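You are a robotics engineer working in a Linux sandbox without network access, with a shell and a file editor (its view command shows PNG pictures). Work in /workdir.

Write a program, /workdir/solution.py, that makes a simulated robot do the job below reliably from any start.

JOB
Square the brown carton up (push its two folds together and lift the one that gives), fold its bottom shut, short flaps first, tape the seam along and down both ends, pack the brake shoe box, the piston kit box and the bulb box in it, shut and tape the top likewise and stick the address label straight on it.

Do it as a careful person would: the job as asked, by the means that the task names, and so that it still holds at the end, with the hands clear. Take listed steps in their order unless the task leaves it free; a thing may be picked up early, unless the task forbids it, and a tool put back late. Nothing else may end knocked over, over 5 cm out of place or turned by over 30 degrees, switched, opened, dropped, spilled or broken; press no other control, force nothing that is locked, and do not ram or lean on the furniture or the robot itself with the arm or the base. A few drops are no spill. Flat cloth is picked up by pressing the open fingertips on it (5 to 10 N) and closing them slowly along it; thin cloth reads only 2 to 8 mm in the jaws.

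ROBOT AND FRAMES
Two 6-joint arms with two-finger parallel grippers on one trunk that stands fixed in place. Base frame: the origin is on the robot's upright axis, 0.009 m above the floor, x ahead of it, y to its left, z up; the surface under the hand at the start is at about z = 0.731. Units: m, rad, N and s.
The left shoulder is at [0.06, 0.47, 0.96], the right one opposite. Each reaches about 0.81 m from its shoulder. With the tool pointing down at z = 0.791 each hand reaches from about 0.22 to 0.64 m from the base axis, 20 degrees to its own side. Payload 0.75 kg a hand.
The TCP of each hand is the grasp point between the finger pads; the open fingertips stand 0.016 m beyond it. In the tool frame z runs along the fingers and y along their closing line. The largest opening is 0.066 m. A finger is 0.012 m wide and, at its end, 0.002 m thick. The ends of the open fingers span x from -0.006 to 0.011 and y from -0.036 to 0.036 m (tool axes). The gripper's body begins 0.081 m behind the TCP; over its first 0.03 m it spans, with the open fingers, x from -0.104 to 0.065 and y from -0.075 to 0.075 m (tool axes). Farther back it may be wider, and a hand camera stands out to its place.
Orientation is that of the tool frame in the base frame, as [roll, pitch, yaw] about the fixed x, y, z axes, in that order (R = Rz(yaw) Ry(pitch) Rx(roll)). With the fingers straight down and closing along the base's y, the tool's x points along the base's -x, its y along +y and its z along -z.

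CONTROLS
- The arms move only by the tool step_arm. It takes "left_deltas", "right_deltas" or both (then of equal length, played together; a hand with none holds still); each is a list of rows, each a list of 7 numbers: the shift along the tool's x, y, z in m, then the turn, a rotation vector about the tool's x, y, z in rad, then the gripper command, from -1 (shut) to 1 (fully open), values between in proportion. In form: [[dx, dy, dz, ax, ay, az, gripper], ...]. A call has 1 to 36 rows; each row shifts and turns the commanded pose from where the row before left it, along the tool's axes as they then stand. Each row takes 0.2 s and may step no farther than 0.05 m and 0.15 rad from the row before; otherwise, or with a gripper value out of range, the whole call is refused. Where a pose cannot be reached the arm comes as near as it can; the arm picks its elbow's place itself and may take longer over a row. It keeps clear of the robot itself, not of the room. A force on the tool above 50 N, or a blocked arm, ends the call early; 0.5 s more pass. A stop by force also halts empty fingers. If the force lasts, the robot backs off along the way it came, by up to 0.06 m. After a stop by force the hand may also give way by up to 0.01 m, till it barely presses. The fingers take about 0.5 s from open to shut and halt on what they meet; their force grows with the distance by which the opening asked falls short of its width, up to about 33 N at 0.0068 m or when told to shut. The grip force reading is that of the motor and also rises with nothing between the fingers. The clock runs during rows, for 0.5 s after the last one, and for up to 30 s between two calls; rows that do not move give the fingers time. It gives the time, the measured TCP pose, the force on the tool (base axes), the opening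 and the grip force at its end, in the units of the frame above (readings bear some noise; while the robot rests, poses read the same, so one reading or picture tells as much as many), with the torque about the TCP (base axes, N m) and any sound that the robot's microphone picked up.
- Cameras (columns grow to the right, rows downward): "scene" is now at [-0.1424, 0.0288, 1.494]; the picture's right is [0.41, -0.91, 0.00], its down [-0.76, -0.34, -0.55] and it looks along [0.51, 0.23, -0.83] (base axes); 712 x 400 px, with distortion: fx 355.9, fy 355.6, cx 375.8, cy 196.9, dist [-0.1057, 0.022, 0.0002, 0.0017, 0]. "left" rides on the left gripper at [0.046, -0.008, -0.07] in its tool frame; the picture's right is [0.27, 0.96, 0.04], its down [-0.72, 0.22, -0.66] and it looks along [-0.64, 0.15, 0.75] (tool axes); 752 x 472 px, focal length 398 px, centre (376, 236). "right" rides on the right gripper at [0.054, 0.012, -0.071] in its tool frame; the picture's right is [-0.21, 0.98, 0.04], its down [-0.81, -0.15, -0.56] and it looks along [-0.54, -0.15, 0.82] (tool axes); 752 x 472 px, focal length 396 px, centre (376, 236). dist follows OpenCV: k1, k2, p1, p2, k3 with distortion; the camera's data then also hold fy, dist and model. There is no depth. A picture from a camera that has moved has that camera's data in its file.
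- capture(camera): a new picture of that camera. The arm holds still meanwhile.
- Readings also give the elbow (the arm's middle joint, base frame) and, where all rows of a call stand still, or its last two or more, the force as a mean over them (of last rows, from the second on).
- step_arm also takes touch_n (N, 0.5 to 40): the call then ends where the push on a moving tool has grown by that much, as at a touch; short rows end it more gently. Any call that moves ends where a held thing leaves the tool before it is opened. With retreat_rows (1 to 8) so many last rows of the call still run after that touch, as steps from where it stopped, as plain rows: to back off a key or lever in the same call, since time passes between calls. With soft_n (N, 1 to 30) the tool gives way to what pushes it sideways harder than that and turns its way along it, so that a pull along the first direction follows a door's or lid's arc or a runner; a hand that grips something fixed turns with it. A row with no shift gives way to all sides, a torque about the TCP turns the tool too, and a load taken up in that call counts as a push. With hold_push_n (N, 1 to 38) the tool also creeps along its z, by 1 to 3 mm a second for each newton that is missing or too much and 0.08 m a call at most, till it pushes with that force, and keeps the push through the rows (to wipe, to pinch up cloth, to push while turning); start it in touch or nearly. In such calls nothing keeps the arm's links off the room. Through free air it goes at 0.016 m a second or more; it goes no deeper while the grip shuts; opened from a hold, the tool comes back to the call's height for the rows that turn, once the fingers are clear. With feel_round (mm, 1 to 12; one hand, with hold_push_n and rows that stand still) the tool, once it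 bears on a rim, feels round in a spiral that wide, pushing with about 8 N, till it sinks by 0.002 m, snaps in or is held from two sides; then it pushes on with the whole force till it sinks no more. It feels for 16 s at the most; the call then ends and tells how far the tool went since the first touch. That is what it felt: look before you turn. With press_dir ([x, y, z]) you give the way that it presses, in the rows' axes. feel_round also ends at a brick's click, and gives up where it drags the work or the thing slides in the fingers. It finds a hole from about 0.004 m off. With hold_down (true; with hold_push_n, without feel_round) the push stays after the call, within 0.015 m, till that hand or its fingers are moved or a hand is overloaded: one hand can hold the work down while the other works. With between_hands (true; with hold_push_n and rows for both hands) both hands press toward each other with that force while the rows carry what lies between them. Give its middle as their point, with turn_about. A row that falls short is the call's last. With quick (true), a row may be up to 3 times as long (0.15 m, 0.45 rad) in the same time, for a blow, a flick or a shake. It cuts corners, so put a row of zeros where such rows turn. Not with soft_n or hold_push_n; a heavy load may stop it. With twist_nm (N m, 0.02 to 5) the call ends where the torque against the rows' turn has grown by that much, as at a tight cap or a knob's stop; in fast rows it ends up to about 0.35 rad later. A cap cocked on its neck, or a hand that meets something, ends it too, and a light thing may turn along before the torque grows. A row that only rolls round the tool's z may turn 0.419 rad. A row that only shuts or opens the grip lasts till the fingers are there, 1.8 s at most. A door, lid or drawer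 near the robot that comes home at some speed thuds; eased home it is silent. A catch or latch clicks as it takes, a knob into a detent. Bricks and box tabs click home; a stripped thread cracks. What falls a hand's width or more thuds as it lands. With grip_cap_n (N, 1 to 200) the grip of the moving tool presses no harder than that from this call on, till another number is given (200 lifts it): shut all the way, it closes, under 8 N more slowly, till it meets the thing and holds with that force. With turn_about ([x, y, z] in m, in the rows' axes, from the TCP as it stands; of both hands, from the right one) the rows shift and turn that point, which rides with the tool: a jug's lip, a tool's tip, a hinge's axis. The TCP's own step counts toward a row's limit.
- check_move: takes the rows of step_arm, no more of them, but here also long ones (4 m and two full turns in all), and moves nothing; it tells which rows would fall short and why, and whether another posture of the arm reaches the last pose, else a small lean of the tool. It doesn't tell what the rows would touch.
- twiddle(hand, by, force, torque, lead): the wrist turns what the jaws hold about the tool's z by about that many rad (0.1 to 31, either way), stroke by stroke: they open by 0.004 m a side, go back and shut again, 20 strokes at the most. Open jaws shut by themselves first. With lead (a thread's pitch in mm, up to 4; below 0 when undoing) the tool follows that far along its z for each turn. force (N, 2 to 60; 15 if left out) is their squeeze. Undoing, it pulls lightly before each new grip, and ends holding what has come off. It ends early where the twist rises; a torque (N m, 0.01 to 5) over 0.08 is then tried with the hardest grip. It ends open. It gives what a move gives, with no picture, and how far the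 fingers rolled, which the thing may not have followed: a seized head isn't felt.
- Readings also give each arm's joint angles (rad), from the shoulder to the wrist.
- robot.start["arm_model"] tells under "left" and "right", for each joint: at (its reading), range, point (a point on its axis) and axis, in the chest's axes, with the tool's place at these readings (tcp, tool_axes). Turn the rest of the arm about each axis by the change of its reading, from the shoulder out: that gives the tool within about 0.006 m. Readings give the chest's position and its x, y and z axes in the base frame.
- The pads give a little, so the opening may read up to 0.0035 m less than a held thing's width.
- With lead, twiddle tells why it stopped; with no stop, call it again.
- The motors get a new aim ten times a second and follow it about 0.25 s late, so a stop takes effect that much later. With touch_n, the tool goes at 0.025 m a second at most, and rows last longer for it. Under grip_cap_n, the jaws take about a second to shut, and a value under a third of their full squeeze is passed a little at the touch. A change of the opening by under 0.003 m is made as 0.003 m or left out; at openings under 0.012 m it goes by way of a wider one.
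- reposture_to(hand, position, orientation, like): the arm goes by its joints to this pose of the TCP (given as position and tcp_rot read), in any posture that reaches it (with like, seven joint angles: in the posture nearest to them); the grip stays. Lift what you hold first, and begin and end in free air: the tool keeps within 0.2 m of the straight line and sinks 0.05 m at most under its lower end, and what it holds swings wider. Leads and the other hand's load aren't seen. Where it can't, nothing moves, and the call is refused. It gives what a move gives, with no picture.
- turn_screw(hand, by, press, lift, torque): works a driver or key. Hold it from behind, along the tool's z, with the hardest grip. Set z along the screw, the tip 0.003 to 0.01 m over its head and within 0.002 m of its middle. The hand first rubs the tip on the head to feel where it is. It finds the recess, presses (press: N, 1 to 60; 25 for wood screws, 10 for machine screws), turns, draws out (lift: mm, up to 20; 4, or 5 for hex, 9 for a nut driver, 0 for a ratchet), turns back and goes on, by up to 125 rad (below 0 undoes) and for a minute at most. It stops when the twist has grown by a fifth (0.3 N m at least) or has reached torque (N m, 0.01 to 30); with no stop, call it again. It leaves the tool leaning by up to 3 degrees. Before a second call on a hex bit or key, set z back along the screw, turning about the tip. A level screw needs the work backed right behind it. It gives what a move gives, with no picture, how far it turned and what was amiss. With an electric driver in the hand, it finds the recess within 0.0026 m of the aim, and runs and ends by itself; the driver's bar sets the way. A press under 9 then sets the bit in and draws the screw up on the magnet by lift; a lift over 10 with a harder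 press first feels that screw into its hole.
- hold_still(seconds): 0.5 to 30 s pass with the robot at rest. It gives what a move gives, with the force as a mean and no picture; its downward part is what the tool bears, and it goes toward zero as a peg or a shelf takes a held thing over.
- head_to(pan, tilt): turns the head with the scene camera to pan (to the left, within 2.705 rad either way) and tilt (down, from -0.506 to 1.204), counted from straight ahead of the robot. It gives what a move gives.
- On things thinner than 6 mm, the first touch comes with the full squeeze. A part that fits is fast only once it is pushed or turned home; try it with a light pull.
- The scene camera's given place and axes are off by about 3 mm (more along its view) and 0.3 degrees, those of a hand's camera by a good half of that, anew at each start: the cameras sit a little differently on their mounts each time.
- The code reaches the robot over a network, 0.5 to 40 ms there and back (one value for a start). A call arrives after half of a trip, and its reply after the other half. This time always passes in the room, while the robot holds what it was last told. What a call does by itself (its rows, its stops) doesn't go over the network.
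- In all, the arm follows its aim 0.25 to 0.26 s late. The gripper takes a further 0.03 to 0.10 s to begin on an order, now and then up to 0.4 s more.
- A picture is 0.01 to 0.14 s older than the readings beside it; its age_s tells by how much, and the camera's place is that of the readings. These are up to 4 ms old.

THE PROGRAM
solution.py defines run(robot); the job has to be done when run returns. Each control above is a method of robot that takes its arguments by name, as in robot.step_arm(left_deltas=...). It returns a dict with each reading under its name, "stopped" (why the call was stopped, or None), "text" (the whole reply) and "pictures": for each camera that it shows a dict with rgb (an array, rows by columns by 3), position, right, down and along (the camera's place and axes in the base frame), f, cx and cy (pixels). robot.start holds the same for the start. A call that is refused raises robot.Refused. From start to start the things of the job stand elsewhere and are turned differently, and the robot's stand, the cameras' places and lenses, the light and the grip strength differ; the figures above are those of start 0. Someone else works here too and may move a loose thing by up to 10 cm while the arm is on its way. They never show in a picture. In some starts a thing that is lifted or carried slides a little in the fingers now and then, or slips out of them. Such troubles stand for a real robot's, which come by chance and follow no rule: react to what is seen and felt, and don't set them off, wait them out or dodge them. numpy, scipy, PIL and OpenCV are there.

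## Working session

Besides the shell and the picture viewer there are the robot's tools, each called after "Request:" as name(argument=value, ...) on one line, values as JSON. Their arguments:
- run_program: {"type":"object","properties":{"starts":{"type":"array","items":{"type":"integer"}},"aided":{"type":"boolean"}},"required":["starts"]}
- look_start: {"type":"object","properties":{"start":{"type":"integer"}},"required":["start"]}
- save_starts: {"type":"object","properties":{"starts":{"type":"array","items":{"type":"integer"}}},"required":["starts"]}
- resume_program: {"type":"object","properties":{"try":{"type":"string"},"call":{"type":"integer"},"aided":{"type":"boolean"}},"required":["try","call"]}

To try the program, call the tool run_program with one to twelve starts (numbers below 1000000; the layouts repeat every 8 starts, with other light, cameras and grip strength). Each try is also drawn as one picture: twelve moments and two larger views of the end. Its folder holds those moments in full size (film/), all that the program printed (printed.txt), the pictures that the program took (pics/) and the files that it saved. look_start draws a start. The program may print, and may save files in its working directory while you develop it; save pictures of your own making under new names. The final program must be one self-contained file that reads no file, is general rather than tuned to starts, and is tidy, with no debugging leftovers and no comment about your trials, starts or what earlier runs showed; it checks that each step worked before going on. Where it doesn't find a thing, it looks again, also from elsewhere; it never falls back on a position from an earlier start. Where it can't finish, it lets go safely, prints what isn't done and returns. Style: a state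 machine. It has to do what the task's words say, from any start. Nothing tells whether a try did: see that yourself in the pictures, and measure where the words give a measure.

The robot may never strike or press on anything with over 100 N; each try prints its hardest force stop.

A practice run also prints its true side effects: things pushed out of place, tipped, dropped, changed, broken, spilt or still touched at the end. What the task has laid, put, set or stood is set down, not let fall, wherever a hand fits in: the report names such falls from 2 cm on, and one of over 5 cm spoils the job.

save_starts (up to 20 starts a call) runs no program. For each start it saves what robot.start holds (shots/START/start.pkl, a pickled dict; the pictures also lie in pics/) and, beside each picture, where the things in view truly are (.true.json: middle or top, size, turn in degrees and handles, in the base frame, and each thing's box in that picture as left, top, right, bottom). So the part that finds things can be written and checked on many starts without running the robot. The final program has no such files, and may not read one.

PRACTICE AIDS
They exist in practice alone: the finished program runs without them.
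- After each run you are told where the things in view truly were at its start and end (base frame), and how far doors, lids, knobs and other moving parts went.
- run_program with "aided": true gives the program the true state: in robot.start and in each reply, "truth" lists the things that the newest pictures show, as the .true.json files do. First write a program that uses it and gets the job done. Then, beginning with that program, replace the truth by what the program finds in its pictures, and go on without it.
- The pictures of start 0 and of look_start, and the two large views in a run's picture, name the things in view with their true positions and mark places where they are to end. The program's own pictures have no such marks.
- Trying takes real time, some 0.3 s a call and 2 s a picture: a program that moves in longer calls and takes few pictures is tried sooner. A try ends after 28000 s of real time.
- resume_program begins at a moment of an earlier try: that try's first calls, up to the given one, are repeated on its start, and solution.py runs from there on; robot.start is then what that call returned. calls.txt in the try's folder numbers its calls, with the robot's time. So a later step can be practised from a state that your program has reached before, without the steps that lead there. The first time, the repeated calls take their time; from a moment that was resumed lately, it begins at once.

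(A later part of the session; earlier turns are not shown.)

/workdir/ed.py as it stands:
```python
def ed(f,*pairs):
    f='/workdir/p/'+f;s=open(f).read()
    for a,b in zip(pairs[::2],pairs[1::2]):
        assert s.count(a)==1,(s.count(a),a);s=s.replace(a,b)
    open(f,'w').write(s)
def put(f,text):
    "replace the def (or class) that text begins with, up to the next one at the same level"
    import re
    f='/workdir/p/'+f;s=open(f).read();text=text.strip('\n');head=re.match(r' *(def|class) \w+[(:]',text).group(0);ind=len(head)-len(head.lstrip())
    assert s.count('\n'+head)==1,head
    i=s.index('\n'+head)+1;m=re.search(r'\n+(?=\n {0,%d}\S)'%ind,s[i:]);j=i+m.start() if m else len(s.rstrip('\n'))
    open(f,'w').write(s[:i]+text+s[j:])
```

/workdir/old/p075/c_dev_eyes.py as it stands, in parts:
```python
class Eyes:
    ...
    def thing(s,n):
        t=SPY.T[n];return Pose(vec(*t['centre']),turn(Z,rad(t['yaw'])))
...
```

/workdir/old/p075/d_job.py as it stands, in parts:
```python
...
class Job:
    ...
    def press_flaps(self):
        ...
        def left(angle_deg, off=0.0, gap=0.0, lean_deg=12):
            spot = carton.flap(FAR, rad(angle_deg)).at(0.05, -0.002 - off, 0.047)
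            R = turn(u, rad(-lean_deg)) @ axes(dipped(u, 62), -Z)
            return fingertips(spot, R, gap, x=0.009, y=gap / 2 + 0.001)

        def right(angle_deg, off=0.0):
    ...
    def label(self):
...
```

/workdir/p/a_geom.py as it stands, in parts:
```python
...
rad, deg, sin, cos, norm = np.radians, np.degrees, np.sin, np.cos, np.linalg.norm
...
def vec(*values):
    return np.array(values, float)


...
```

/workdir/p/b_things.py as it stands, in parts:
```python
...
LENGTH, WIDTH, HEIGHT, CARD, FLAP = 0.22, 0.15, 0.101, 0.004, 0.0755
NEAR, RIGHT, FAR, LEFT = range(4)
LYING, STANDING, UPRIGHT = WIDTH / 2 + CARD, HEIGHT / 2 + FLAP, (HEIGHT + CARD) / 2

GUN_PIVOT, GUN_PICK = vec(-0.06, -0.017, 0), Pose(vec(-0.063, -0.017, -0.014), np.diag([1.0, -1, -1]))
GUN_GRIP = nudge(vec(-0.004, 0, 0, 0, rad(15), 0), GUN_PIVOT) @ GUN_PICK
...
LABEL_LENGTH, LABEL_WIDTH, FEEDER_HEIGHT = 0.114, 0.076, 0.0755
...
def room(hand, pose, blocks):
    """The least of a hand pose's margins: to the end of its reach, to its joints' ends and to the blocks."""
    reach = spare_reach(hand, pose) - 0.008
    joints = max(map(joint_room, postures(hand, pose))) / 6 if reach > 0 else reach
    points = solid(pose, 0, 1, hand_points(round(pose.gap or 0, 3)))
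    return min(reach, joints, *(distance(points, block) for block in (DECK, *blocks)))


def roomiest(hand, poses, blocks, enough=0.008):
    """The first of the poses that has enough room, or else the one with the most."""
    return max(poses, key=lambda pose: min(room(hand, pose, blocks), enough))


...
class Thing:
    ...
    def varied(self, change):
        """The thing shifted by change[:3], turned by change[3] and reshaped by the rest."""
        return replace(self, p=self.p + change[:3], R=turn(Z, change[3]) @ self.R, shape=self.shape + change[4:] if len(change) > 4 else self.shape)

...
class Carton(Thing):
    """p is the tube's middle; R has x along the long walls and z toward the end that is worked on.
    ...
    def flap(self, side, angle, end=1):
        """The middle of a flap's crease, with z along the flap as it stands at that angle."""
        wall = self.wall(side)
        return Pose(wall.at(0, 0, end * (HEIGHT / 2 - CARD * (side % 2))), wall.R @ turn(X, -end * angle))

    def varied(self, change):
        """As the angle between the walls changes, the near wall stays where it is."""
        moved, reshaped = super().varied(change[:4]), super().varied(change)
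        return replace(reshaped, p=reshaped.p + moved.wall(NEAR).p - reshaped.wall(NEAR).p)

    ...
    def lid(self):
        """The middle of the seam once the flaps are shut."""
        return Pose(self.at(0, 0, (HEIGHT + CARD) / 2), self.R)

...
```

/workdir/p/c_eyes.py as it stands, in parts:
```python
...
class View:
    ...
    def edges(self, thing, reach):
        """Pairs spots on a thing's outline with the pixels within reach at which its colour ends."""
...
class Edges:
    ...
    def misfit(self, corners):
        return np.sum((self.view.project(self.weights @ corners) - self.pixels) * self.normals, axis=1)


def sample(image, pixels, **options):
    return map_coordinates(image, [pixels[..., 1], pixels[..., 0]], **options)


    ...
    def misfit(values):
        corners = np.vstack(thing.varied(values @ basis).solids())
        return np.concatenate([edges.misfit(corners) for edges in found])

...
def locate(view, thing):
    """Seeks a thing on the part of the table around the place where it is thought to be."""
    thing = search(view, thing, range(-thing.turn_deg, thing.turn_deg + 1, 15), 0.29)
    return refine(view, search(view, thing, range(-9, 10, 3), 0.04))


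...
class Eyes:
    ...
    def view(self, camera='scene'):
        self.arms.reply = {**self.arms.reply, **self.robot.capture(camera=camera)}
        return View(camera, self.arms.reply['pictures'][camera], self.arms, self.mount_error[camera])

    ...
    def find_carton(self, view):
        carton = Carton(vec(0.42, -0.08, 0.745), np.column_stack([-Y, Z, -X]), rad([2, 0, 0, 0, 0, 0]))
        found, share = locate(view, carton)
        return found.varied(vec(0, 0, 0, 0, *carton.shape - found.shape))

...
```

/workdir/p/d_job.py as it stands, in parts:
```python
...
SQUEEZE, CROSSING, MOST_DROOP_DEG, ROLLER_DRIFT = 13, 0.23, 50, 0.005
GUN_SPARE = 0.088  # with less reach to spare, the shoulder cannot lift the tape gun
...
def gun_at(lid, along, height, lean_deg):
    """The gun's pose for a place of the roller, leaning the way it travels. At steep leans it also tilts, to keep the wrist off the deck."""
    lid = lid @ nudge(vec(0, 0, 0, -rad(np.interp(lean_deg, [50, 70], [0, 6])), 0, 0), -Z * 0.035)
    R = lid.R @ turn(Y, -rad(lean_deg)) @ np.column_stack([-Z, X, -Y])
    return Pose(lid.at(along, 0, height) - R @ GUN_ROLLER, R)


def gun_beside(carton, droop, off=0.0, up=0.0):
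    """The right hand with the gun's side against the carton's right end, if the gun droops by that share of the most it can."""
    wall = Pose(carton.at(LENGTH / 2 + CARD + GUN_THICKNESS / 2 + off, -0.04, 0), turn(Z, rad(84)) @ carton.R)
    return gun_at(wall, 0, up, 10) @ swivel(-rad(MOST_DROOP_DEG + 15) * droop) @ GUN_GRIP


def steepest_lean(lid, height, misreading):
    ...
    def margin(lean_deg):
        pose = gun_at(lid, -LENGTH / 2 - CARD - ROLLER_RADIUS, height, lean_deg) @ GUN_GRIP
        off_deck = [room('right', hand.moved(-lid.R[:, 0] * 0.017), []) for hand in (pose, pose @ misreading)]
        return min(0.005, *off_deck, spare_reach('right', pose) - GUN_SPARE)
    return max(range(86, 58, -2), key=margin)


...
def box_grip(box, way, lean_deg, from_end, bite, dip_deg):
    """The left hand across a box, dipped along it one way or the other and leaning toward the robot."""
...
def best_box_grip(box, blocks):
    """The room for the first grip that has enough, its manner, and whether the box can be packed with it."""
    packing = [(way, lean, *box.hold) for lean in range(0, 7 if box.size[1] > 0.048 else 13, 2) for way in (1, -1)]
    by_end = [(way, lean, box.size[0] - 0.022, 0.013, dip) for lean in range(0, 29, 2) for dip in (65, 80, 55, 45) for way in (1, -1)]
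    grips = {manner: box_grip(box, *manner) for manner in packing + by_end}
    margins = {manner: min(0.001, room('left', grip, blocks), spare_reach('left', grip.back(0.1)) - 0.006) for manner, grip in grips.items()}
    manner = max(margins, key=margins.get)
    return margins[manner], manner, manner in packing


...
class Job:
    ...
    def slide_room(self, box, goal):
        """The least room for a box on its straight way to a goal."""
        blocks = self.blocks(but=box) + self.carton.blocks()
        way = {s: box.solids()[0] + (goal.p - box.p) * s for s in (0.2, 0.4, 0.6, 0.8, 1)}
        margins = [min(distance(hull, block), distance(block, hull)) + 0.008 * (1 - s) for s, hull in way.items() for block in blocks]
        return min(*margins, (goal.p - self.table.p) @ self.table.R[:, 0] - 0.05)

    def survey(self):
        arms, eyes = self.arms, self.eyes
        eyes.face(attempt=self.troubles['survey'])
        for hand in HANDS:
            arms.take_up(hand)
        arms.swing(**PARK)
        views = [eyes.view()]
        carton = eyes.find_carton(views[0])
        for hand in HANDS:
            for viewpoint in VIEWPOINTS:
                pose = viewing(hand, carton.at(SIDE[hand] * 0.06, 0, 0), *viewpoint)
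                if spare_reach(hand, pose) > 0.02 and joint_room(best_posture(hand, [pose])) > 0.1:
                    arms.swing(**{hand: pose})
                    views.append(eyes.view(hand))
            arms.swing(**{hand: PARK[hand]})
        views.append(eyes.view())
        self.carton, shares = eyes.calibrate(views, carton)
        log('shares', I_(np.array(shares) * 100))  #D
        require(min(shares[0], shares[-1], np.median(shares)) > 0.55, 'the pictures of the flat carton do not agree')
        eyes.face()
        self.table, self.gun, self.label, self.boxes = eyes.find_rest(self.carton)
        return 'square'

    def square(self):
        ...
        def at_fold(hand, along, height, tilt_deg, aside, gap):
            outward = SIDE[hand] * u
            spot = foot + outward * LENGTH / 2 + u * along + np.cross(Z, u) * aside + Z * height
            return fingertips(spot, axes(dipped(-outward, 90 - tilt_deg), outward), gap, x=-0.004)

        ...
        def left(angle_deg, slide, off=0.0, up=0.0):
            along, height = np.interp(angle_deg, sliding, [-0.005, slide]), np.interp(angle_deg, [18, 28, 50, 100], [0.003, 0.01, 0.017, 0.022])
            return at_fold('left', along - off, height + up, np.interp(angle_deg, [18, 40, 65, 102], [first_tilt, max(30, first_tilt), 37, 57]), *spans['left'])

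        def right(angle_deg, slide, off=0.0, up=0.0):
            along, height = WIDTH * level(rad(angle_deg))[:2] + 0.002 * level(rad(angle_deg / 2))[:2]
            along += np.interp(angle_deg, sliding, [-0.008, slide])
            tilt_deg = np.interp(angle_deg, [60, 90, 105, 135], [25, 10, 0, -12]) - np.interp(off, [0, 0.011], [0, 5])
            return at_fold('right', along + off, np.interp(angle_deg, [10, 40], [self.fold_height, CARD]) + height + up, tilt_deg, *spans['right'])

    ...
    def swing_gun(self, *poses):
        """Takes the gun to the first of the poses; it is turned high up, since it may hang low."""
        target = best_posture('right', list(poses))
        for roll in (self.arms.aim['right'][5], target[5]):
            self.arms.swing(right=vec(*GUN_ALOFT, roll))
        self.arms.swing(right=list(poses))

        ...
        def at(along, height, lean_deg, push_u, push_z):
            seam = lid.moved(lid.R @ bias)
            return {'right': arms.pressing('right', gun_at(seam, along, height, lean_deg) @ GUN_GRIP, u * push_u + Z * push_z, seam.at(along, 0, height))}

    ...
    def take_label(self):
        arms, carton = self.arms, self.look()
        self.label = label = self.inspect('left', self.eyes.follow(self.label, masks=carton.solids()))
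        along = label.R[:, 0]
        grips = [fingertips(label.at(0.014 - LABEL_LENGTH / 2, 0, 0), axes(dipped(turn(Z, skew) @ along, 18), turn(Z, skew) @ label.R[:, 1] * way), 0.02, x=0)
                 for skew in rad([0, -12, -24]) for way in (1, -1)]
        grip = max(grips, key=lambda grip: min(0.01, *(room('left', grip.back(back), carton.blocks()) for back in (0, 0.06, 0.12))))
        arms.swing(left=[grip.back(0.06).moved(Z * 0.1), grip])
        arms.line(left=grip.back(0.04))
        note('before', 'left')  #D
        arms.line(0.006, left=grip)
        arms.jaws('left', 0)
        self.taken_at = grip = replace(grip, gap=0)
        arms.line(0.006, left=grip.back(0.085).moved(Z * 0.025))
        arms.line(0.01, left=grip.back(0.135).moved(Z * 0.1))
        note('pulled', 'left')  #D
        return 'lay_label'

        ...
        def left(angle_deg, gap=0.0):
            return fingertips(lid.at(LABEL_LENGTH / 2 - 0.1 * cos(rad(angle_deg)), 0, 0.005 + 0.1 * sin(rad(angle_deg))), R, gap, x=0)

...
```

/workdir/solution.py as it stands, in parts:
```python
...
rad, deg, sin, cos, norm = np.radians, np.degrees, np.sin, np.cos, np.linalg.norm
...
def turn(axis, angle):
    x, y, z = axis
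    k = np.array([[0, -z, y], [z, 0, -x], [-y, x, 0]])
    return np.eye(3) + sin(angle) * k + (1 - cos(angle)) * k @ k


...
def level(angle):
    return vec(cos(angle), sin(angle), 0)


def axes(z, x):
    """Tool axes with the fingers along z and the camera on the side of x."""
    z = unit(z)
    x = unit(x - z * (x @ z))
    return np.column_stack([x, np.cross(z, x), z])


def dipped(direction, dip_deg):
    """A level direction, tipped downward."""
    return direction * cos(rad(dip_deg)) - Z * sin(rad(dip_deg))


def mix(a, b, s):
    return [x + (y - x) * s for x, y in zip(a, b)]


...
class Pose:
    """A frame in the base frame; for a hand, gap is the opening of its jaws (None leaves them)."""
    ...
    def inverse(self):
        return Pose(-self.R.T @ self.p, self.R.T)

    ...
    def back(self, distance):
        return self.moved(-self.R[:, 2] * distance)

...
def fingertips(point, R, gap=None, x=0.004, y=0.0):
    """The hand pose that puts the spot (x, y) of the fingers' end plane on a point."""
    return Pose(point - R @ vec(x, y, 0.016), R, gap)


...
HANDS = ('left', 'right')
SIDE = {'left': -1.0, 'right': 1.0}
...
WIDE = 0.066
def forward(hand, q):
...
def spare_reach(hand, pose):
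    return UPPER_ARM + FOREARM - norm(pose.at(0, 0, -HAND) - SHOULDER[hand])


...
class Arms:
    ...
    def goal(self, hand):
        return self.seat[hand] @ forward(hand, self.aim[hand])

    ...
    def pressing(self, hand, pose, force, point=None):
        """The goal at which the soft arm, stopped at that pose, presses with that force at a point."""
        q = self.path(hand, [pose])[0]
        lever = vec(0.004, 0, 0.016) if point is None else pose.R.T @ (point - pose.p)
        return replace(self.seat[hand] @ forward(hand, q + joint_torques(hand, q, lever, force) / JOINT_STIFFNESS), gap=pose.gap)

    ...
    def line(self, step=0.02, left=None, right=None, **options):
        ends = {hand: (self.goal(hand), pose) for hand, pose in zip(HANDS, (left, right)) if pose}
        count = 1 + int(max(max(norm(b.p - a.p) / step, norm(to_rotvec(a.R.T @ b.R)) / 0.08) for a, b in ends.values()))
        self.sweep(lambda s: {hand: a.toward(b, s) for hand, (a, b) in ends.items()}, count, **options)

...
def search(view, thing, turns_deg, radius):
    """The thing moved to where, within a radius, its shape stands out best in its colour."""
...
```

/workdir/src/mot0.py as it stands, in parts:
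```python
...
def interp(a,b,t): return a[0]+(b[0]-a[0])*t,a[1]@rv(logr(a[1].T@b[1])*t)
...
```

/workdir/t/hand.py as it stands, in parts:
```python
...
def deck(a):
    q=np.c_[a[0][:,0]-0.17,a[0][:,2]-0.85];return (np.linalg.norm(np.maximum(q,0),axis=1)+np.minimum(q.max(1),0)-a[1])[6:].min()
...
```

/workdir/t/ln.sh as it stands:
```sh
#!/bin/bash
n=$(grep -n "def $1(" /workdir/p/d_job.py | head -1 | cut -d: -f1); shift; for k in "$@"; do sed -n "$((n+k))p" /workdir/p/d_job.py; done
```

```bash
cd /workdir && cat p/c_eyes.py | head -c 29500
```

```text
# ---------------------------------------------------------------- eyes

CAMERAS = ('left', 'right', 'scene')
OFFSET_SPREAD = vec(0.008, 0.007, 0.005, 0.04, 0.04, 0.04)
SEAT_SPREAD = vec(0.004, 0.004, 0.001, 0.006, 0.006, 0.001)
MOUNT_SPREAD = np.outer([0.5, 0.5, 1.3], [0.002, 0.002, 0.004, 0.004, 0.004, 0.004])


class View:
    """A picture and the place that it was taken from."""

    def __init__(self, name, picture, arms, mount_error):
        self.name, self.tints = name, {}
        self.rgb = cv2.GaussianBlur(np.asarray(picture['rgb'], np.float32), (0, 0), 0.6)
        self.lens = np.array([[picture['f'], 0, picture['cx'] - 0.5], [0, picture.get('fy', picture['f']), picture['cy'] - 0.5], [0, 0, 1]])
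        self.distortion = vec(*picture.get('dist', [0] * 5))
        self.given = Pose(vec(*picture['position']), np.column_stack([picture[axis] for axis in ('right', 'down', 'along')]))
        self.reading = arms.reading(name) if name in HANDS else None
        self.place(arms, mount_error)
        self.blind = np.zeros(self.rgb.shape[:2], np.uint8)
        for hand in HANDS:
            self.ignore(arms.solids(hand)[:2 if hand == name else None], 17 if name in HANDS else 5)

    def place(self, arms, mount_error):
        name, self.camera = self.name, self.given @ nudge(mount_error)
        if name in HANDS:
            self.camera = arms.seat[name] @ forward(name, self.reading + arms.offset[name]) @ forward(name, self.reading).inverse() @ self.camera

    def project(self, points):
        x, y, z = ((points - self.camera.p) @ self.camera.R).T
        x, y = x / np.maximum(z, 0.002), y / np.maximum(z, 0.002)
        k1, k2, p1, p2, k3 = self.distortion
        r = np.minimum(x * x + y * y, 2.0)
        gain = 1 + r * (k1 + r * (k2 + r * k3)) + 2 * (p1 * y + p2 * x)
        return np.stack([x * gain + p2 * r, y * gain + p1 * r], -1) * self.lens.diagonal()[:2] + self.lens[:2, 2]

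    def on_level(self, pixel, z):
        flat = cv2.undistortPoints(vec(*pixel).reshape(1, 1, 2), self.lens, self.distortion).ravel()
        ray = self.camera.R @ vec(*flat, 1)
        return self.camera.p + ray * (z - self.camera.p[2]) / ray[2]

    def cover(self, solids):
        mask = np.zeros_like(self.blind)
        for corners in solids:
            if np.max((corners - self.camera.p) @ self.camera.R[:, 2]) > 0:
                cv2.fillConvexPoly(mask, cv2.convexHull(np.int32(self.project(corners).clip(-2e4, 2e4).round())), 1)
        return mask

    def ignore(self, solids, margin=5):
        self.blind |= cv2.dilate(self.cover(solids), np.ones((margin, margin)))

    def tint(self, thing):
        """How much of a thing's colour each pixel has, measured against the light around it, with its print filled in."""
        if thing.name not in self.tints:
            tint = np.float32(self.rgb @ thing.colour) / (cv2.blur(self.rgb.sum(2), (thing.surround, thing.surround)) + 30)
            span = 1 + 2 * int(thing.print_size * self.lens[0, 0] / norm(thing.p - self.camera.p) / 2)
            self.tints[thing.name] = cv2.morphologyEx(tint, cv2.MORPH_CLOSE, cv2.getStructuringElement(cv2.MORPH_ELLIPSE, (span, span)))
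        return self.tints[thing.name]

    def paleness(self, points):
        """The blue that is seen at points, over the red; the tape has much less of it than the card."""
        pixels = self.project(points.reshape(-1, 3))
        red, blue = (sample(self.rgb[..., plane], pixels, order=1).reshape(points.shape[:-1]) for plane in (0, 2))
        return (blue + 1) / (red + 1)

    def outline(self, solids):
        """Spots on the solids' outline, as weights of their corners, with the outward normals in the picture."""
        corners = np.vstack(solids)
        weights, normals, hulls = [np.zeros((0, len(corners)))], [np.zeros((0, 2))], []
        for own in np.split(np.eye(len(corners)), np.cumsum([len(part) for part in solids])[:-1]):
            if np.min((own @ corners - self.camera.p) @ self.camera.R[:, 2]) < 0.01:
                continue
            own = own[cv2.convexHull(np.float32(self.project(own @ corners)), returnPoints=False).ravel()]
            pixels, sides = self.project(own @ corners), []
            for a, b, start, step in zip(own, np.roll(own, -1, 0), pixels, np.roll(pixels, -1, 0) - pixels):
                normal, count = vec(step[1], -step[0]) / (norm(step) + 1e-9), min(30, round(norm(step) / 3))
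                sides.append([*normal, normal @ start])
                weights.append(a + np.outer(np.arange(0.5, count) / max(count, 1), b - a))
                normals.append(np.tile(normal, (count, 1)))
            hulls.append(np.array(sides))
        weights, normals = np.vstack(weights), np.vstack(normals)
        pixels = self.project(weights @ corners)
        free = sample(self.blind, pixels, order=0, cval=1) == 0
        for sides in hulls:
            for out in (0.4, 2.5):
                free &= np.max((pixels + normals * out) @ sides[:, :2].T - sides[:, 2], axis=1) > 0
        return weights[free], normals[free]

    def edges(self, thing, reach):
        """Pairs spots on a thing's outline with the pixels within reach at which its colour ends."""
        solids = thing.solids()
        weights, normals = self.outline(solids)
        pixels, steps = self.project(weights @ np.vstack(solids)), np.arange(-reach - 3, reach + 3.1, 0.5)
        lines = pixels[:, None] + normals[:, None] * steps[:, None]
        drop = -gaussian_filter1d(sample(self.tint(thing), lines, order=1, mode='nearest'), 2, order=1, mode='nearest')
        hidden = maximum_filter1d(sample(self.blind, lines, order=0, cval=1), 9) > 0
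        peak = (drop >= maximum_filter1d(drop, 3)) & (drop > 0.005) & ~hidden & (np.abs(steps) <= reach)
        merit = peak * (np.minimum(drop, 0.016) + 0.2 * drop) * (1 - 0.4 * (steps / reach) ** 2)
        rows = np.flatnonzero(peak.any(1))
        best = merit[rows].argmax(1)
        before, top, after = (drop[rows, best + i] for i in (-1, 0, 1))
        out = steps[best] + 0.25 * (before - after) / (before - 2 * top + after - 1e-9)
        return Edges(self, weights[rows], normals[rows], pixels[rows] + normals[rows] * out[:, None], len(pixels))


@dataclass
class Edges:
    view: View
    weights: np.ndarray
    normals: np.ndarray
    pixels: np.ndarray
    sought: int

    def misfit(self, corners):
        return np.sum((self.view.project(self.weights @ corners) - self.pixels) * self.normals, axis=1)


def sample(image, pixels, **options):
    return map_coordinates(image, [pixels[..., 1], pixels[..., 0]], **options)


def solve(misfit, x, scale):
    """Figures of unit spread that leave the least misfit, where strays well beyond scale count for little."""
    start = misfit(x)
    slope = np.column_stack([misfit(x + step) - start for step in np.eye(len(x)) * 1e-3]) * 1e3
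    step = np.zeros(len(x))
    for _ in range(12):
        weighted = slope.T / (scale ** 2 + (start + slope @ step) ** 2)
        step = -np.linalg.solve(weighted @ slope + np.eye(len(x)), weighted @ start + x)
    return x + step


def search(view, thing, turns_deg, radius):
    """The thing moved to where, within a radius, its shape stands out best in its colour."""
    seen = np.float32(1 - view.blind)
    tint = np.clip(view.tint(thing), 0, 0.16) * seen
    zone = cv2.erode(view.cover([solid(Pose(thing.p, np.eye(3)), 0, (2 * radius, 2 * radius, 0), DRUM)]), None)
    best, found = -np.inf, thing
    for angle in rad(turns_deg):
        turned = thing.varied(vec(0, 0, 0, angle))
        inside = view.cover(turned.solids())
        whole = cv2.dilate(inside, np.ones((11, 11)))
        x, y, width, height = cv2.boundingRect(whole)
        if not width:
            continue
        means = []
        for part, unseen in ((inside, 0), (whole - inside, 0.08)):
            kernel = np.float32(part[y:y + height, x:x + width]) / part.sum()
            total, share = (cv2.filter2D(image, -1, kernel, borderType=cv2.BORDER_CONSTANT) for image in (tint, seen))
            means.append((total + unseen * 0.2 * (1 - share)) / (0.2 + 0.8 * share))
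        contrast = np.where(zone, means[0] - means[1], -np.inf)
        row, column = np.unravel_index(contrast.argmax(), contrast.shape)
        if contrast[row, column] > best:
            shift = vec(column - x - width // 2, row - y - height // 2)
            best, found = contrast[row, column], replace(turned, p=view.on_level(view.project(thing.p) + shift, thing.p[2]))
    return found


def refine(view, thing, *more_views):
    """Fits a thing's outline to pictures, and gives the share of the outline that is found there."""
    if isinstance(thing, Box):
        return match(view, thing)
    basis = np.diag(thing.spread)[np.nonzero(thing.spread)]
    x = np.zeros(len(basis))

    def misfit(values):
        corners = np.vstack(thing.varied(values @ basis).solids())
        return np.concatenate([edges.misfit(corners) for edges in found])

    for close, distant in ((20, 8), (14, 6), (8, 4), (4, 2.5), (4, 2.5)):
        found = [each.edges(thing.varied(x @ basis), close if each.name in HANDS else distant) for each in (view, *more_views)]
        x = solve(misfit, x, (close if view.name in HANDS else distant) / 4)
    return thing.varied(x @ basis), np.sum(np.abs(misfit(x)) < (2.5 if view.name in HANDS else 1.25)) / max(20, sum(edges.sought for edges in found))


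def match(view, box):
    """Fits a box's print to a picture, either way round, and gives how well the two agree."""
    stride = 3 if view.name in HANDS else 1
    window = view.cover([solid(box, Z * 0.02, box.size + (0.06, 0.06, 0))]) > view.blind
    pixels = np.argwhere(window[::stride, ::stride])[:, ::-1] * stride
    if len(pixels) < 200:
        return box, 0.0
    tint = sample(cv2.blur(view.tint(box), (stride, stride)), pixels, order=0)
    tint = np.maximum(tint, np.median(tint))

    def placed(values):
        return replace(box, shape=1.0).varied(np.insert(values, 2, 0) * box.spread)

    def unlikeness(values):
        picture = np.zeros(len(pixels))
        for shade, corners in placed(values).patches(view.camera.p):
            sides = ConvexHull(view.project(corners), qhull_options='QJ').equations
            picture += shade * np.clip(0.5 - np.max(sides[:, :2] @ pixels.T + sides[:, 2:], axis=0) / (2 + stride), 0, 1)
        picture -= picture.mean()
        return 0.001 * values[3] ** 2 - picture @ tint / (norm(picture) * norm(tint - tint.mean()) + 1e-9)

    starts = [vec(0, 0, angle / box.spread[3], 0) + np.eye(5, 4) - 0.2 for angle in (0, np.pi)]
    best = min((minimize(unlikeness, start[0], method='Nelder-Mead', options={'initial_simplex': start, 'xatol': 0.02}) for start in starts), key=lambda fit: fit.fun)
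    return placed(best.x), -best.fun


def locate(view, thing):
    """Seeks a thing on the part of the table around the place where it is thought to be."""
    thing = search(view, thing, range(-thing.turn_deg, thing.turn_deg + 1, 15), 0.29)
    return refine(view, search(view, thing, range(-9, 10, 3), 0.04))


def table_edge(view, middle):
    """A frame on the table's front edge with x inward: the line across which the top's colour ends."""
    def colours(points):
        pixels = view.project(points.reshape(-1, 3))
        return np.stack([sample(plane, pixels, order=1) for plane in view.rgb.transpose(2, 0, 1)], -1), sample(view.blind, pixels, order=0) == 0

    rgb, seen = colours(middle + np.mgrid[-0.05:0.1:0.01, -0.35:0.35:0.01, 0:1].T)
    top = np.median(rgb[seen], axis=0)
    strip = np.mgrid[-0.0225:0.025:0.005, -0.35:0.3:0.02, 0:1].T.reshape(-1, 3)

    def contrast(frame):
        rgb, seen = colours(solid(frame, 0, 1, strip))
        return np.sum(np.sign(strip[:, 0]) * seen * (np.exp(-(norm(rgb / top - 1, axis=1) / 0.4) ** 2) - 0.5))
    return max((Pose(middle - X * away, turn(Z, angle)) for away in np.arange(0.06, 0.24, 0.005) for angle in rad(range(-30, 31, 2))), key=contrast)


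def roller_aside(view, middle, axis):
    """How far to the side of its place the roller is seen, by the tape that runs over it; None if it is not seen."""
    face = middle + ROLLER_RADIUS * axes(axis, view.camera.p - middle)[:, 0]
    paleness = view.paleness(face + np.outer(np.arange(-64, 65) / 1000, axis))
    paleness = np.clip(paleness / np.percentile(paleness, 22), 1, 1.5)
    contrast = np.convolve(paleness, np.r_[[0.1] * 5, [-1 / 49] * 49, [0.1] * 5], 'valid')
    aside = np.average(np.arange(-35, 36) / 1000, weights=np.maximum(contrast - contrast.max() + 0.1, 0))
    log('  aside', round(aside * 1000), round(contrast.max(), 2))  #D
    return aside if contrast.max() > 0.15 else None


def tape_runs(view, start, end, across):
    """Whether a line is taped all along."""
    paleness = view.paleness(np.linspace(start, end, 2 + int(norm(end - start) / 0.006))[:, None] + np.outer(np.linspace(-0.05, 0.05, 21), across))
    share = np.median(paleness[:, 8:13], axis=1) / np.median(paleness[:, np.r_[:3, -3:0]])
    log('  tape', I_(share * 100))  #D
    return np.all(share < 0.85)


def shows_inside(view, carton, box):
    """Whether a box's colour is seen in the far half of the open carton."""
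    inside = view.cover([solid(carton, (0, 0.03, -0.005), (0.2, 0.08, 0))]) > 0
    log('  inside', box.name, np.percentile(view.tint(box)[inside], 97))  #D
    return np.percentile(view.tint(box)[inside], 97) > BOXES[box.name].least_tint


def label_hangs(view, lid):
    """Whether something white hangs just over the lid's middle."""
    label, card = (np.median(view.paleness(np.linspace(lid.at(*a), lid.at(*b), 15)))
                   for a, b in (((0, 0, 0.05), (0.04, 0, 0.025)), ((0.03, -0.06, 0), (0.1, -0.06, 0))))
    log('  hangs', label, card)  #D
    return label > 1.2 * card


class Eyes:
    def __init__(self, robot, arms):
        self.robot, self.arms = robot, arms
        self.mount_error = {camera: np.zeros(6) for camera in CAMERAS}

    def view(self, camera='scene'):
        self.arms.reply = {**self.arms.reply, **self.robot.capture(camera=camera)}
        return View(camera, self.arms.reply['pictures'][camera], self.arms, self.mount_error[camera])

    def face(self, point=None, attempt=0):
        """Turns the head to a point, or straight ahead."""
        self.arms.reply = self.robot.head_to(pan=0.0 if point is None else float(heading(point)), tilt=(0.95, 0.85, 1.05)[attempt % 3])

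    def find_carton(self, view):
        carton = Carton(vec(0.42, -0.08, 0.745), np.column_stack([-Y, Z, -X]), rad([2, 0, 0, 0, 0, 0]))
        found, share = locate(view, carton)
        return found.varied(vec(0, 0, 0, 0, *carton.shape - found.shape))

    def follow(self, *guesses, camera='scene', masks=()):
        """The guess that fits best, as it stands now; what is not where it was is sought, also with the head turned."""
        thing = guesses[0]
        for attempt in range(3 if camera == 'scene' else 1):
            if attempt:
                self.face(thing.p, attempt)
            view = self.view(camera)
            view.ignore(masks, 3)
            fits = [(*refine(view, guess), guess) for guess in guesses]
            if max(fit[1] for fit in fits) < 0.85:
                fits += [(*locate(view, guess), guess) for guess in guesses]
            found, share, _ = max(fits, key=lambda fit: fit[1] - 2 * min(0.06, norm(fit[0].p - fit[2].p)) * (len(guesses) > 1))
            seen(thing, found, share)  #D
            if attempt:
                self.face()
            if share > thing.likeness:
                return found
        raise Trouble(f'the {thing.name} is not to be seen as it should stand')

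    def confirm(self, thing, camera='scene', within=0.01):
        """Makes sure, just before a touch, that nobody has moved the thing, and gives it as seen now."""
        found, share = refine(self.view(camera), thing)
        seen(thing, found, share, 'confirm')  #D
        require(share > 0.8 * thing.likeness and norm(found.p - thing.p) < within, f'the {thing.name} has moved')
        return found

    def find_rest(self, carton):
        """The table's front edge, the gun, the label and the boxes; each is masked once it is found."""
        middle, masks, things = vec(*carton.p[:2], carton.wall(NEAR).p[2] - CARD / 2), carton.solids(), []
        for guess in (Gun(middle + vec(0.03, -0.35, GUN_THICKNESS / 2), np.eye(3)),
                      *[Box(middle + vec(0.05, 0.3, 0), np.eye(3), 1.0, name) for name in BOXES],
                      Label(middle + vec(0.2, 0.33, FEEDER_HEIGHT), np.eye(3))):
            things.append(self.follow(guess, masks=masks))
            masks += things[-1].blocks()
        view = self.view()
        view.ignore([*masks, DECK + Z * 0.05])
        return table_edge(view, middle), things[0], things[-1], things[1:-1]

    def calibrate(self, views, carton):
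        """Finds the errors of the arms and cameras and the flat carton's place that explain all the views."""
        arms, found = self.arms, []
        asked = {hand: arms.aim[hand] - arms.offset[hand] for hand in HANDS}
        spread = np.r_[OFFSET_SPREAD, OFFSET_SPREAD, SEAT_SPREAD, SEAT_SPREAD, MOUNT_SPREAD.ravel(), 0.02, 0.02, 0.015, 0.05]

        def assume(values):
            errors = (values * spread)[:-4].reshape(-1, 6)
            arms.offset, self.mount_error = dict(zip(HANDS, errors)), dict(zip(CAMERAS, errors[4:]))
            arms.seat = {hand: nudge(error, SHOULDER[hand]) for hand, error in zip(HANDS, errors[2:])}
            for view in views:
                view.place(arms, self.mount_error[view.name])
            return carton.varied((values * spread)[-4:])

        def misfits(values):
            corners = np.vstack(assume(values).solids())
            return [edges.misfit(corners) for edges in found]

        x = np.zeros(len(spread))
        for reach in (50, 30, 16, 8, 4, 2):
            moved = assume(x)
            found = [view.edges(moved, reach if view.name in HANDS else min(reach, 8)) for view in views]
            x = solve(lambda values: np.concatenate(misfits(values)), x, reach / 3)
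        shares = [np.sum(np.abs(misfit) < 1.5) / max(20, edges.sought) for misfit, edges in zip(misfits(x), found)]
        arms.aim = {hand: asked[hand] + arms.offset[hand] for hand in HANDS}
        return assume(x), shares
```

```bash
cd /workdir && ./mk2 -final && python3 - <<'E'
import ast,re,collections
s=open('solution.py').read();t=ast.parse(s)
names=collections.Counter(re.findall(r'\w+',s))
for n in ast.walk(t):
    if isinstance(n,(ast.FunctionDef,ast.ClassDef)) and names[n.name]<2: print('unused def',n.name)
for n in t.body:
    if isinstance(n,ast.Assign):
        for m in ast.walk(n):
            if isinstance(m,ast.Name) and isinstance(m.ctx,ast.Store) and names[m.id]<2: print('unused const',m.id)
    if isinstance(n,(ast.Import,ast.ImportFrom)):
        for a in n.names:
            if names[a.asname or a.name]<2: print('unused import',a.name)
for f in ast.walk(t):
    if isinstance(f,ast.FunctionDef):
        st={m.id for m in ast.walk(f) if isinstance(m,ast.Name) and isinstance(m.ctx,ast.Store)}|{a.arg for a in f.args.args}
        ld={m.id for m in ast.walk(f) if isinstance(m,ast.Name) and isinstance(m.ctx,ast.Load)}
        if st-ld-{'_','self'}: print(f.name,st-ld)
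print(max(map(len,s.split('\n'))),len(s.split('\n')))
print([l.strip() for l in s.split('\n') if '#' in l and '----' not in l])
print([l.strip() for l in s.split('\n') if re.search(r'\b(log|note|truth|open|print)\b\(',l)])
E
```

```text
built 1749 lines
unused def __matmul__
unused const LYING
unused const STANDING
unused const UPRIGHT
find_carton {'share', 'self'}
166 1749
['GUN_SPARE = 0.088  # with less reach to spare, the shoulder cannot lift the tape gun', "hang = np.clip(20 * (arms.width('right') - width - 0.0003), 0, 0.025)  # a weak grip is pried open, which lowers the roller"]
["print(f'{self.state}: {trouble}')", "print('Not done: ' + '; '.join(STEPS[self.steps_done:]))"]
```

```bash
cd /workdir && cat > /tmp/e.py <<'E'
from ed import *
ed('b_things.py','LYING, STANDING, UPRIGHT = WIDTH / 2 + CARD, HEIGHT / 2 + FLAP, (HEIGHT + CARD) / 2\n','')
ed('c_eyes.py','''    def find_carton(self, view):
        carton = Carton(vec(0.42, -0.08, 0.745), np.column_stack([-Y, Z, -X]), rad([2, 0, 0, 0, 0, 0]))
        found, share = locate(view, carton)
        return found.varied(vec(0, 0, 0, 0, *carton.shape - found.shape))

''','','''def table_edge(view, middle):''','''def find_carton(view):
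    """Seeks the flat carton on the table ahead; its height is found later, from many views."""
    carton = Carton(vec(0.42, -0.08, 0.745), np.column_stack([-Y, Z, -X]), rad([2, 0, 0, 0, 0, 0]))
    found, _ = locate(view, carton)
    return found.varied(vec(0, 0, 0, 0, *carton.shape - found.shape))


def table_edge(view, middle):''')
ed('d_job.py','eyes.find_carton(views[0])','find_carton(views[0])')
E
python3 - < /tmp/e.py; grep -v '#D$' p/a_geom.py p/b_things.py p/c_eyes.py p/d_job.py -h | awk 'length>140' 
```

```text
        return replace(self, p=self.p + change[:3], R=turn(Z, change[3]) @ self.R, shape=self.shape + change[4:] if len(change) > 4 else self.shape)
            self.camera = arms.seat[name] @ forward(name, self.reading + arms.offset[name]) @ forward(name, self.reading).inverse() @ self.camera
    return thing.varied(x @ basis), np.sum(np.abs(misfit(x)) < (2.5 if view.name in HANDS else 1.25)) / max(20, sum(edges.sought for edges in found))
    best = min((minimize(unlikeness, start[0], method='Nelder-Mead', options={'initial_simplex': start, 'xatol': 0.02}) for start in starts), key=lambda fit: fit.fun)
        return np.stack([sample(plane, pixels, order=1) for plane in view.rgb.transpose(2, 0, 1)], -1), sample(view.blind, pixels, order=0) == 0
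    return max((Pose(middle - X * away, turn(Z, angle)) for away in np.arange(0.06, 0.24, 0.005) for angle in rad(range(-30, 31, 2))), key=contrast)
    paleness = view.paleness(np.linspace(start, end, 2 + int(norm(end - start) / 0.006))[:, None] + np.outer(np.linspace(-0.05, 0.05, 21), across))
    return fingertips(flap.at(0.05, -CARD / 2 - off, 0.049), turn(u, rad(-lean_deg)) @ axes(dipped(u, 62), -Z), gap, x=0.009, y=gap / 2 + 0.001)
    """The gun's pose for a place of the roller, leaning the way it travels. At steep leans it also tilts, to keep the wrist off the deck."""
    margins = {manner: min(0.001, room('left', grip, blocks), spare_reach('left', grip.back(0.1)) - 0.006) for manner, grip in grips.items()}
    lean, aside, across = mix((rad(12), -0.03, 0.012), (rad(18) * slot, 0.059 * slot, 0.069 - from_end), np.interp(height, [0.075, CROSSING], [1, 0]))
        first_tilt = max(range(18, 33, 2), key=lambda tilt_deg: min(0.018, spare_reach('left', at_fold('left', 0, 0, tilt_deg, *spans['left']))))
            along, height = np.interp(angle_deg, sliding, [-0.005, slide]), np.interp(angle_deg, [18, 28, 50, 100], [0.003, 0.01, 0.017, 0.022])
            return at_fold('left', along - off, height + up, np.interp(angle_deg, [18, 40, 65, 102], [first_tilt, max(30, first_tilt), 37, 57]), *spans['left'])
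            return at_fold('right', along + off, np.interp(angle_deg, [10, 40], [self.fold_height, CARD]) + height + up, tilt_deg, *spans['right'])
            return min(0.005, room('left', left(78, slide), []), room('left', left(102, slide, 0.012), blocks), room('right', right(135, slide), []))
            return {hand: arms.pressing(hand, pose, squeeze * (Z / 10 - SIDE[hand] * level(yaw))) for hand, pose in poses.items()} if squeeze else poses
            return fingertips(lid.at(-0.052 - 0.15 * min(up, 0.06), 0.012, up - 0.016), turn(u, rad(14)) @ axes(dipped(-u, 67), -w), WIDE, y=0.035)
        self.swing_gun(roomiest('right', [gun_beside(carton, 1, off, 0.03) for off in (0.06, 0.045, 0.035)], [], 0.02), gun_beside(carton, 0))
            return {'right': arms.pressing('right', gun_at(seam, along, height, lean_deg) @ GUN_GRIP, u * push_u + Z * push_z, seam.at(along, 0, height))}
        keys = [(along, height, deg(np.arcsin(gun.R[0, 0]))), (1.22 * along, height + 0.004, -200 * along), (1.35 * along, 0.06, -120 * along), (0.1, 0.1, 0)]
        goals = {by: min(self.slide_room(box, pushed(by)), best_box_grip(pushed(by), blocks)[0] + 0.004) for by in (0.05, -0.05, 0.08, -0.08, 0.12, -0.12)}
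            return min(0.01, self.slide_room(box, goal), room('left', box_grip(goal, 1, 0, *box.hold), blocks)) - 0.01 * norm(goal.p - box.p)
        grips = [fingertips(label.at(0.014 - LABEL_LENGTH / 2, 0, 0), axes(dipped(turn(Z, skew) @ along, 18), turn(Z, skew) @ label.R[:, 1] * way), 0.02, x=0)
        """Sets the label's drooping end on the lid and brings the pinched end down in an arc; it is pinned, since its glue holds on to the finger."""
```

```bash
cd /workdir && cat > /tmp/e.py <<'E'
from ed import *
ed('b_things.py','''        return replace(self, p=self.p + change[:3], R=turn(Z, change[3]) @ self.R, shape=self.shape + change[4:] if len(change) > 4 else self.shape)
''','''        shape = self.shape + change[4:] if len(change) > 4 else self.shape
        return replace(self, p=self.p + change[:3], R=turn(Z, change[3]) @ self.R, shape=shape)
''')
ed('c_eyes.py','''            self.camera = arms.seat[name] @ forward(name, self.reading + arms.offset[name]) @ forward(name, self.reading).inverse() @ self.camera
''','''            hand = arms.seat[name] @ forward(name, self.reading + arms.offset[name])
            self.camera = hand @ forward(name, self.reading).inverse() @ self.camera
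''','''    return thing.varied(x @ basis), np.sum(np.abs(misfit(x)) < (2.5 if view.name in HANDS else 1.25)) / max(20, sum(edges.sought for edges in found))
''','''    fitting = np.sum(np.abs(misfit(x)) < (2.5 if view.name in HANDS else 1.25))
    return thing.varied(x @ basis), fitting / max(20, sum(edges.sought for edges in found))
''','''    best = min((minimize(unlikeness, start[0], method='Nelder-Mead', options={'initial_simplex': start, 'xatol': 0.02}) for start in starts), key=lambda fit: fit.fun)
''','''    fits = [minimize(unlikeness, start[0], method='Nelder-Mead', options={'initial_simplex': start, 'xatol': 0.02}) for start in starts]
    best = min(fits, key=lambda fit: fit.fun)
''','''        return np.stack([sample(plane, pixels, order=1) for plane in view.rgb.transpose(2, 0, 1)], -1), sample(view.blind, pixels, order=0) == 0
''','''        planes = [sample(plane, pixels, order=1) for plane in view.rgb.transpose(2, 0, 1)]
        return np.stack(planes, -1), sample(view.blind, pixels, order=0) == 0
''','''    return max((Pose(middle - X * away, turn(Z, angle)) for away in np.arange(0.06, 0.24, 0.005) for angle in rad(range(-30, 31, 2))), key=contrast)
''','''
    frames = [Pose(middle - X * away, turn(Z, angle)) for away in np.arange(0.06, 0.24, 0.005) for angle in rad(range(-30, 31, 2))]
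    return max(frames, key=contrast)
''','''    paleness = view.paleness(np.linspace(start, end, 2 + int(norm(end - start) / 0.006))[:, None] + np.outer(np.linspace(-0.05, 0.05, 21), across))
''','''    line = np.linspace(start, end, 2 + int(norm(end - start) / 0.006))
    paleness = view.paleness(line[:, None] + np.outer(np.linspace(-0.05, 0.05, 21), across))
''')
ed('d_job.py','''    return fingertips(flap.at(0.05, -CARD / 2 - off, 0.049), turn(u, rad(-lean_deg)) @ axes(dipped(u, 62), -Z), gap, x=0.009, y=gap / 2 + 0.001)
''','''    R = turn(u, rad(-lean_deg)) @ axes(dipped(u, 62), -Z)
    return fingertips(flap.at(0.05, -CARD / 2 - off, 0.049), R, gap, x=0.009, y=gap / 2 + 0.001)
''','''leaning the way it travels. At steep leans it also tilts, to keep the wrist off the deck."""''','''leaning the way it travels; at steep leans it tilts to keep the wrist off the deck."""''',
'''    grips = {manner: box_grip(box, *manner) for manner in packing + by_end}
    margins = {manner: min(0.001, room('left', grip, blocks), spare_reach('left', grip.back(0.1)) - 0.006) for manner, grip in grips.items()}
    manner = max(margins, key=margins.get)
    return margins[manner], manner, manner in packing
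''','''
    def margin(manner):
        grip = box_grip(box, *manner)
        return min(0.001, room('left', grip, blocks), spare_reach('left', grip.back(0.1)) - 0.006)

    best = max(packing + by_end, key=margin)
    return margin(best), best, best in packing
''','''    lean, aside, across = mix((rad(12), -0.03, 0.012), (rad(18) * slot, 0.059 * slot, 0.069 - from_end), np.interp(height, [0.075, CROSSING], [1, 0]))
''','''    lowered = np.interp(height, [0.075, CROSSING], [1, 0])
    lean, aside, across = mix((rad(12), -0.03, 0.012), (rad(18) * slot, 0.059 * slot, 0.069 - from_end), lowered)
''','''        first_tilt = max(range(18, 33, 2), key=lambda tilt_deg: min(0.018, spare_reach('left', at_fold('left', 0, 0, tilt_deg, *spans['left']))))
''','''        first_tilt = max(range(18, 33, 2),
                         key=lambda tilt_deg: min(0.018, spare_reach('left', at_fold('left', 0, 0, tilt_deg, *spans['left']))))
''','''            along, height = np.interp(angle_deg, sliding, [-0.005, slide]), np.interp(angle_deg, [18, 28, 50, 100], [0.003, 0.01, 0.017, 0.022])
            return at_fold('left', along - off, height + up, np.interp(angle_deg, [18, 40, 65, 102], [first_tilt, max(30, first_tilt), 37, 57]), *spans['left'])
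''','''            along = np.interp(angle_deg, sliding, [-0.005, slide])
            height = np.interp(angle_deg, [18, 28, 50, 100], [0.003, 0.01, 0.017, 0.022])
            tilt_deg = np.interp(angle_deg, [18, 40, 65, 102], [first_tilt, max(30, first_tilt), 37, 57])
            return at_fold('left', along - off, height + up, tilt_deg, *spans['left'])
''','''            return at_fold('right', along + off, np.interp(angle_deg, [10, 40], [self.fold_height, CARD]) + height + up, tilt_deg, *spans['right'])
''','''            return at_fold('right', along + off, height + up, tilt_deg, *spans['right'])
''','''            along += np.interp(angle_deg, sliding, [-0.008, slide])
''','''            along += np.interp(angle_deg, sliding, [-0.008, slide])
            height += np.interp(angle_deg, [10, 40], [self.fold_height, CARD])
''','''            return min(0.005, room('left', left(78, slide), []), room('left', left(102, slide, 0.012), blocks), room('right', right(135, slide), []))
''','''            return min(0.005, room('left', left(78, slide), []), room('left', left(102, slide, 0.012), blocks),
                       room('right', right(135, slide), []))
''','''            return {hand: arms.pressing(hand, pose, squeeze * (Z / 10 - SIDE[hand] * level(yaw))) for hand, pose in poses.items()} if squeeze else poses
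''','''            return {hand: arms.pressing(hand, pose, squeeze * (Z / 10 - SIDE[hand] * level(yaw))) if squeeze else pose
                    for hand, pose in poses.items()}
''','''            return fingertips(lid.at(-0.052 - 0.15 * min(up, 0.06), 0.012, up - 0.016), turn(u, rad(14)) @ axes(dipped(-u, 67), -w), WIDE, y=0.035)
''','''            spot = lid.at(-0.052 - 0.15 * min(up, 0.06), 0.012, up - 0.016)
            return fingertips(spot, turn(u, rad(14)) @ axes(dipped(-u, 67), -w), WIDE, y=0.035)
''','''        self.swing_gun(roomiest('right', [gun_beside(carton, 1, off, 0.03) for off in (0.06, 0.045, 0.035)], [], 0.02), gun_beside(carton, 0))
''','''        first = roomiest('right', [gun_beside(carton, 1, off, 0.03) for off in (0.06, 0.045, 0.035)], [], 0.02)
        self.swing_gun(first, gun_beside(carton, 0))
''','''            return {'right': arms.pressing('right', gun_at(seam, along, height, lean_deg) @ GUN_GRIP, u * push_u + Z * push_z, seam.at(along, 0, height))}
''','''            grip = gun_at(seam, along, height, lean_deg) @ GUN_GRIP
            return {'right': arms.pressing('right', grip, u * push_u + Z * push_z, seam.at(along, 0, height))}
''','''(1.22 * along, height + 0.004, -200 * along), (1.35''','''(1.22 * along, height + 0.004, -200 * along),
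                (1.35''','''[0] + 0.004) for by in (0.05,''','''[0] + 0.004)
                 for by in (0.05,''',
'''            return min(0.01, self.slide_room(box, goal), room('left', box_grip(goal, 1, 0, *box.hold), blocks)) - 0.01 * norm(goal.p - box.p)
''','''            margin = min(0.01, self.slide_room(box, goal), room('left', box_grip(goal, 1, 0, *box.hold), blocks))
            return margin - 0.01 * norm(goal.p - box.p)
''','''        along = label.R[:, 0]
        grips = [fingertips(label.at(0.014 - LABEL_LENGTH / 2, 0, 0), axes(dipped(turn(Z, skew) @ along, 18), turn(Z, skew) @ label.R[:, 1] * way), 0.02, x=0)
''','''        free_end, (along, across, _) = label.at(0.014 - LABEL_LENGTH / 2, 0, 0), label.R.T
        grips = [fingertips(free_end, turn(Z, skew) @ axes(dipped(along, 18), across * way), 0.02, x=0)
''','''"""Sets the label's drooping end on the lid and brings the pinched end down in an arc; it is pinned, since its glue holds on to the finger."""''',
'''"""Sets the drooping end on the lid, brings the pinched end down in an arc and pins the label to free the finger from its glue."""''',
'''        return min(0.005, *off_deck, spare_reach('right', pose) - GUN_SPARE)
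''','''        return min(0.005, *off_deck, spare_reach('right', pose) - GUN_SPARE)

''')
E
python3 - < /tmp/e.py; ./mk2 -final; awk 'length>140' solution.py; rm -rf old/p133; cp -r p old/p133
```

```text
built 1776 lines
```

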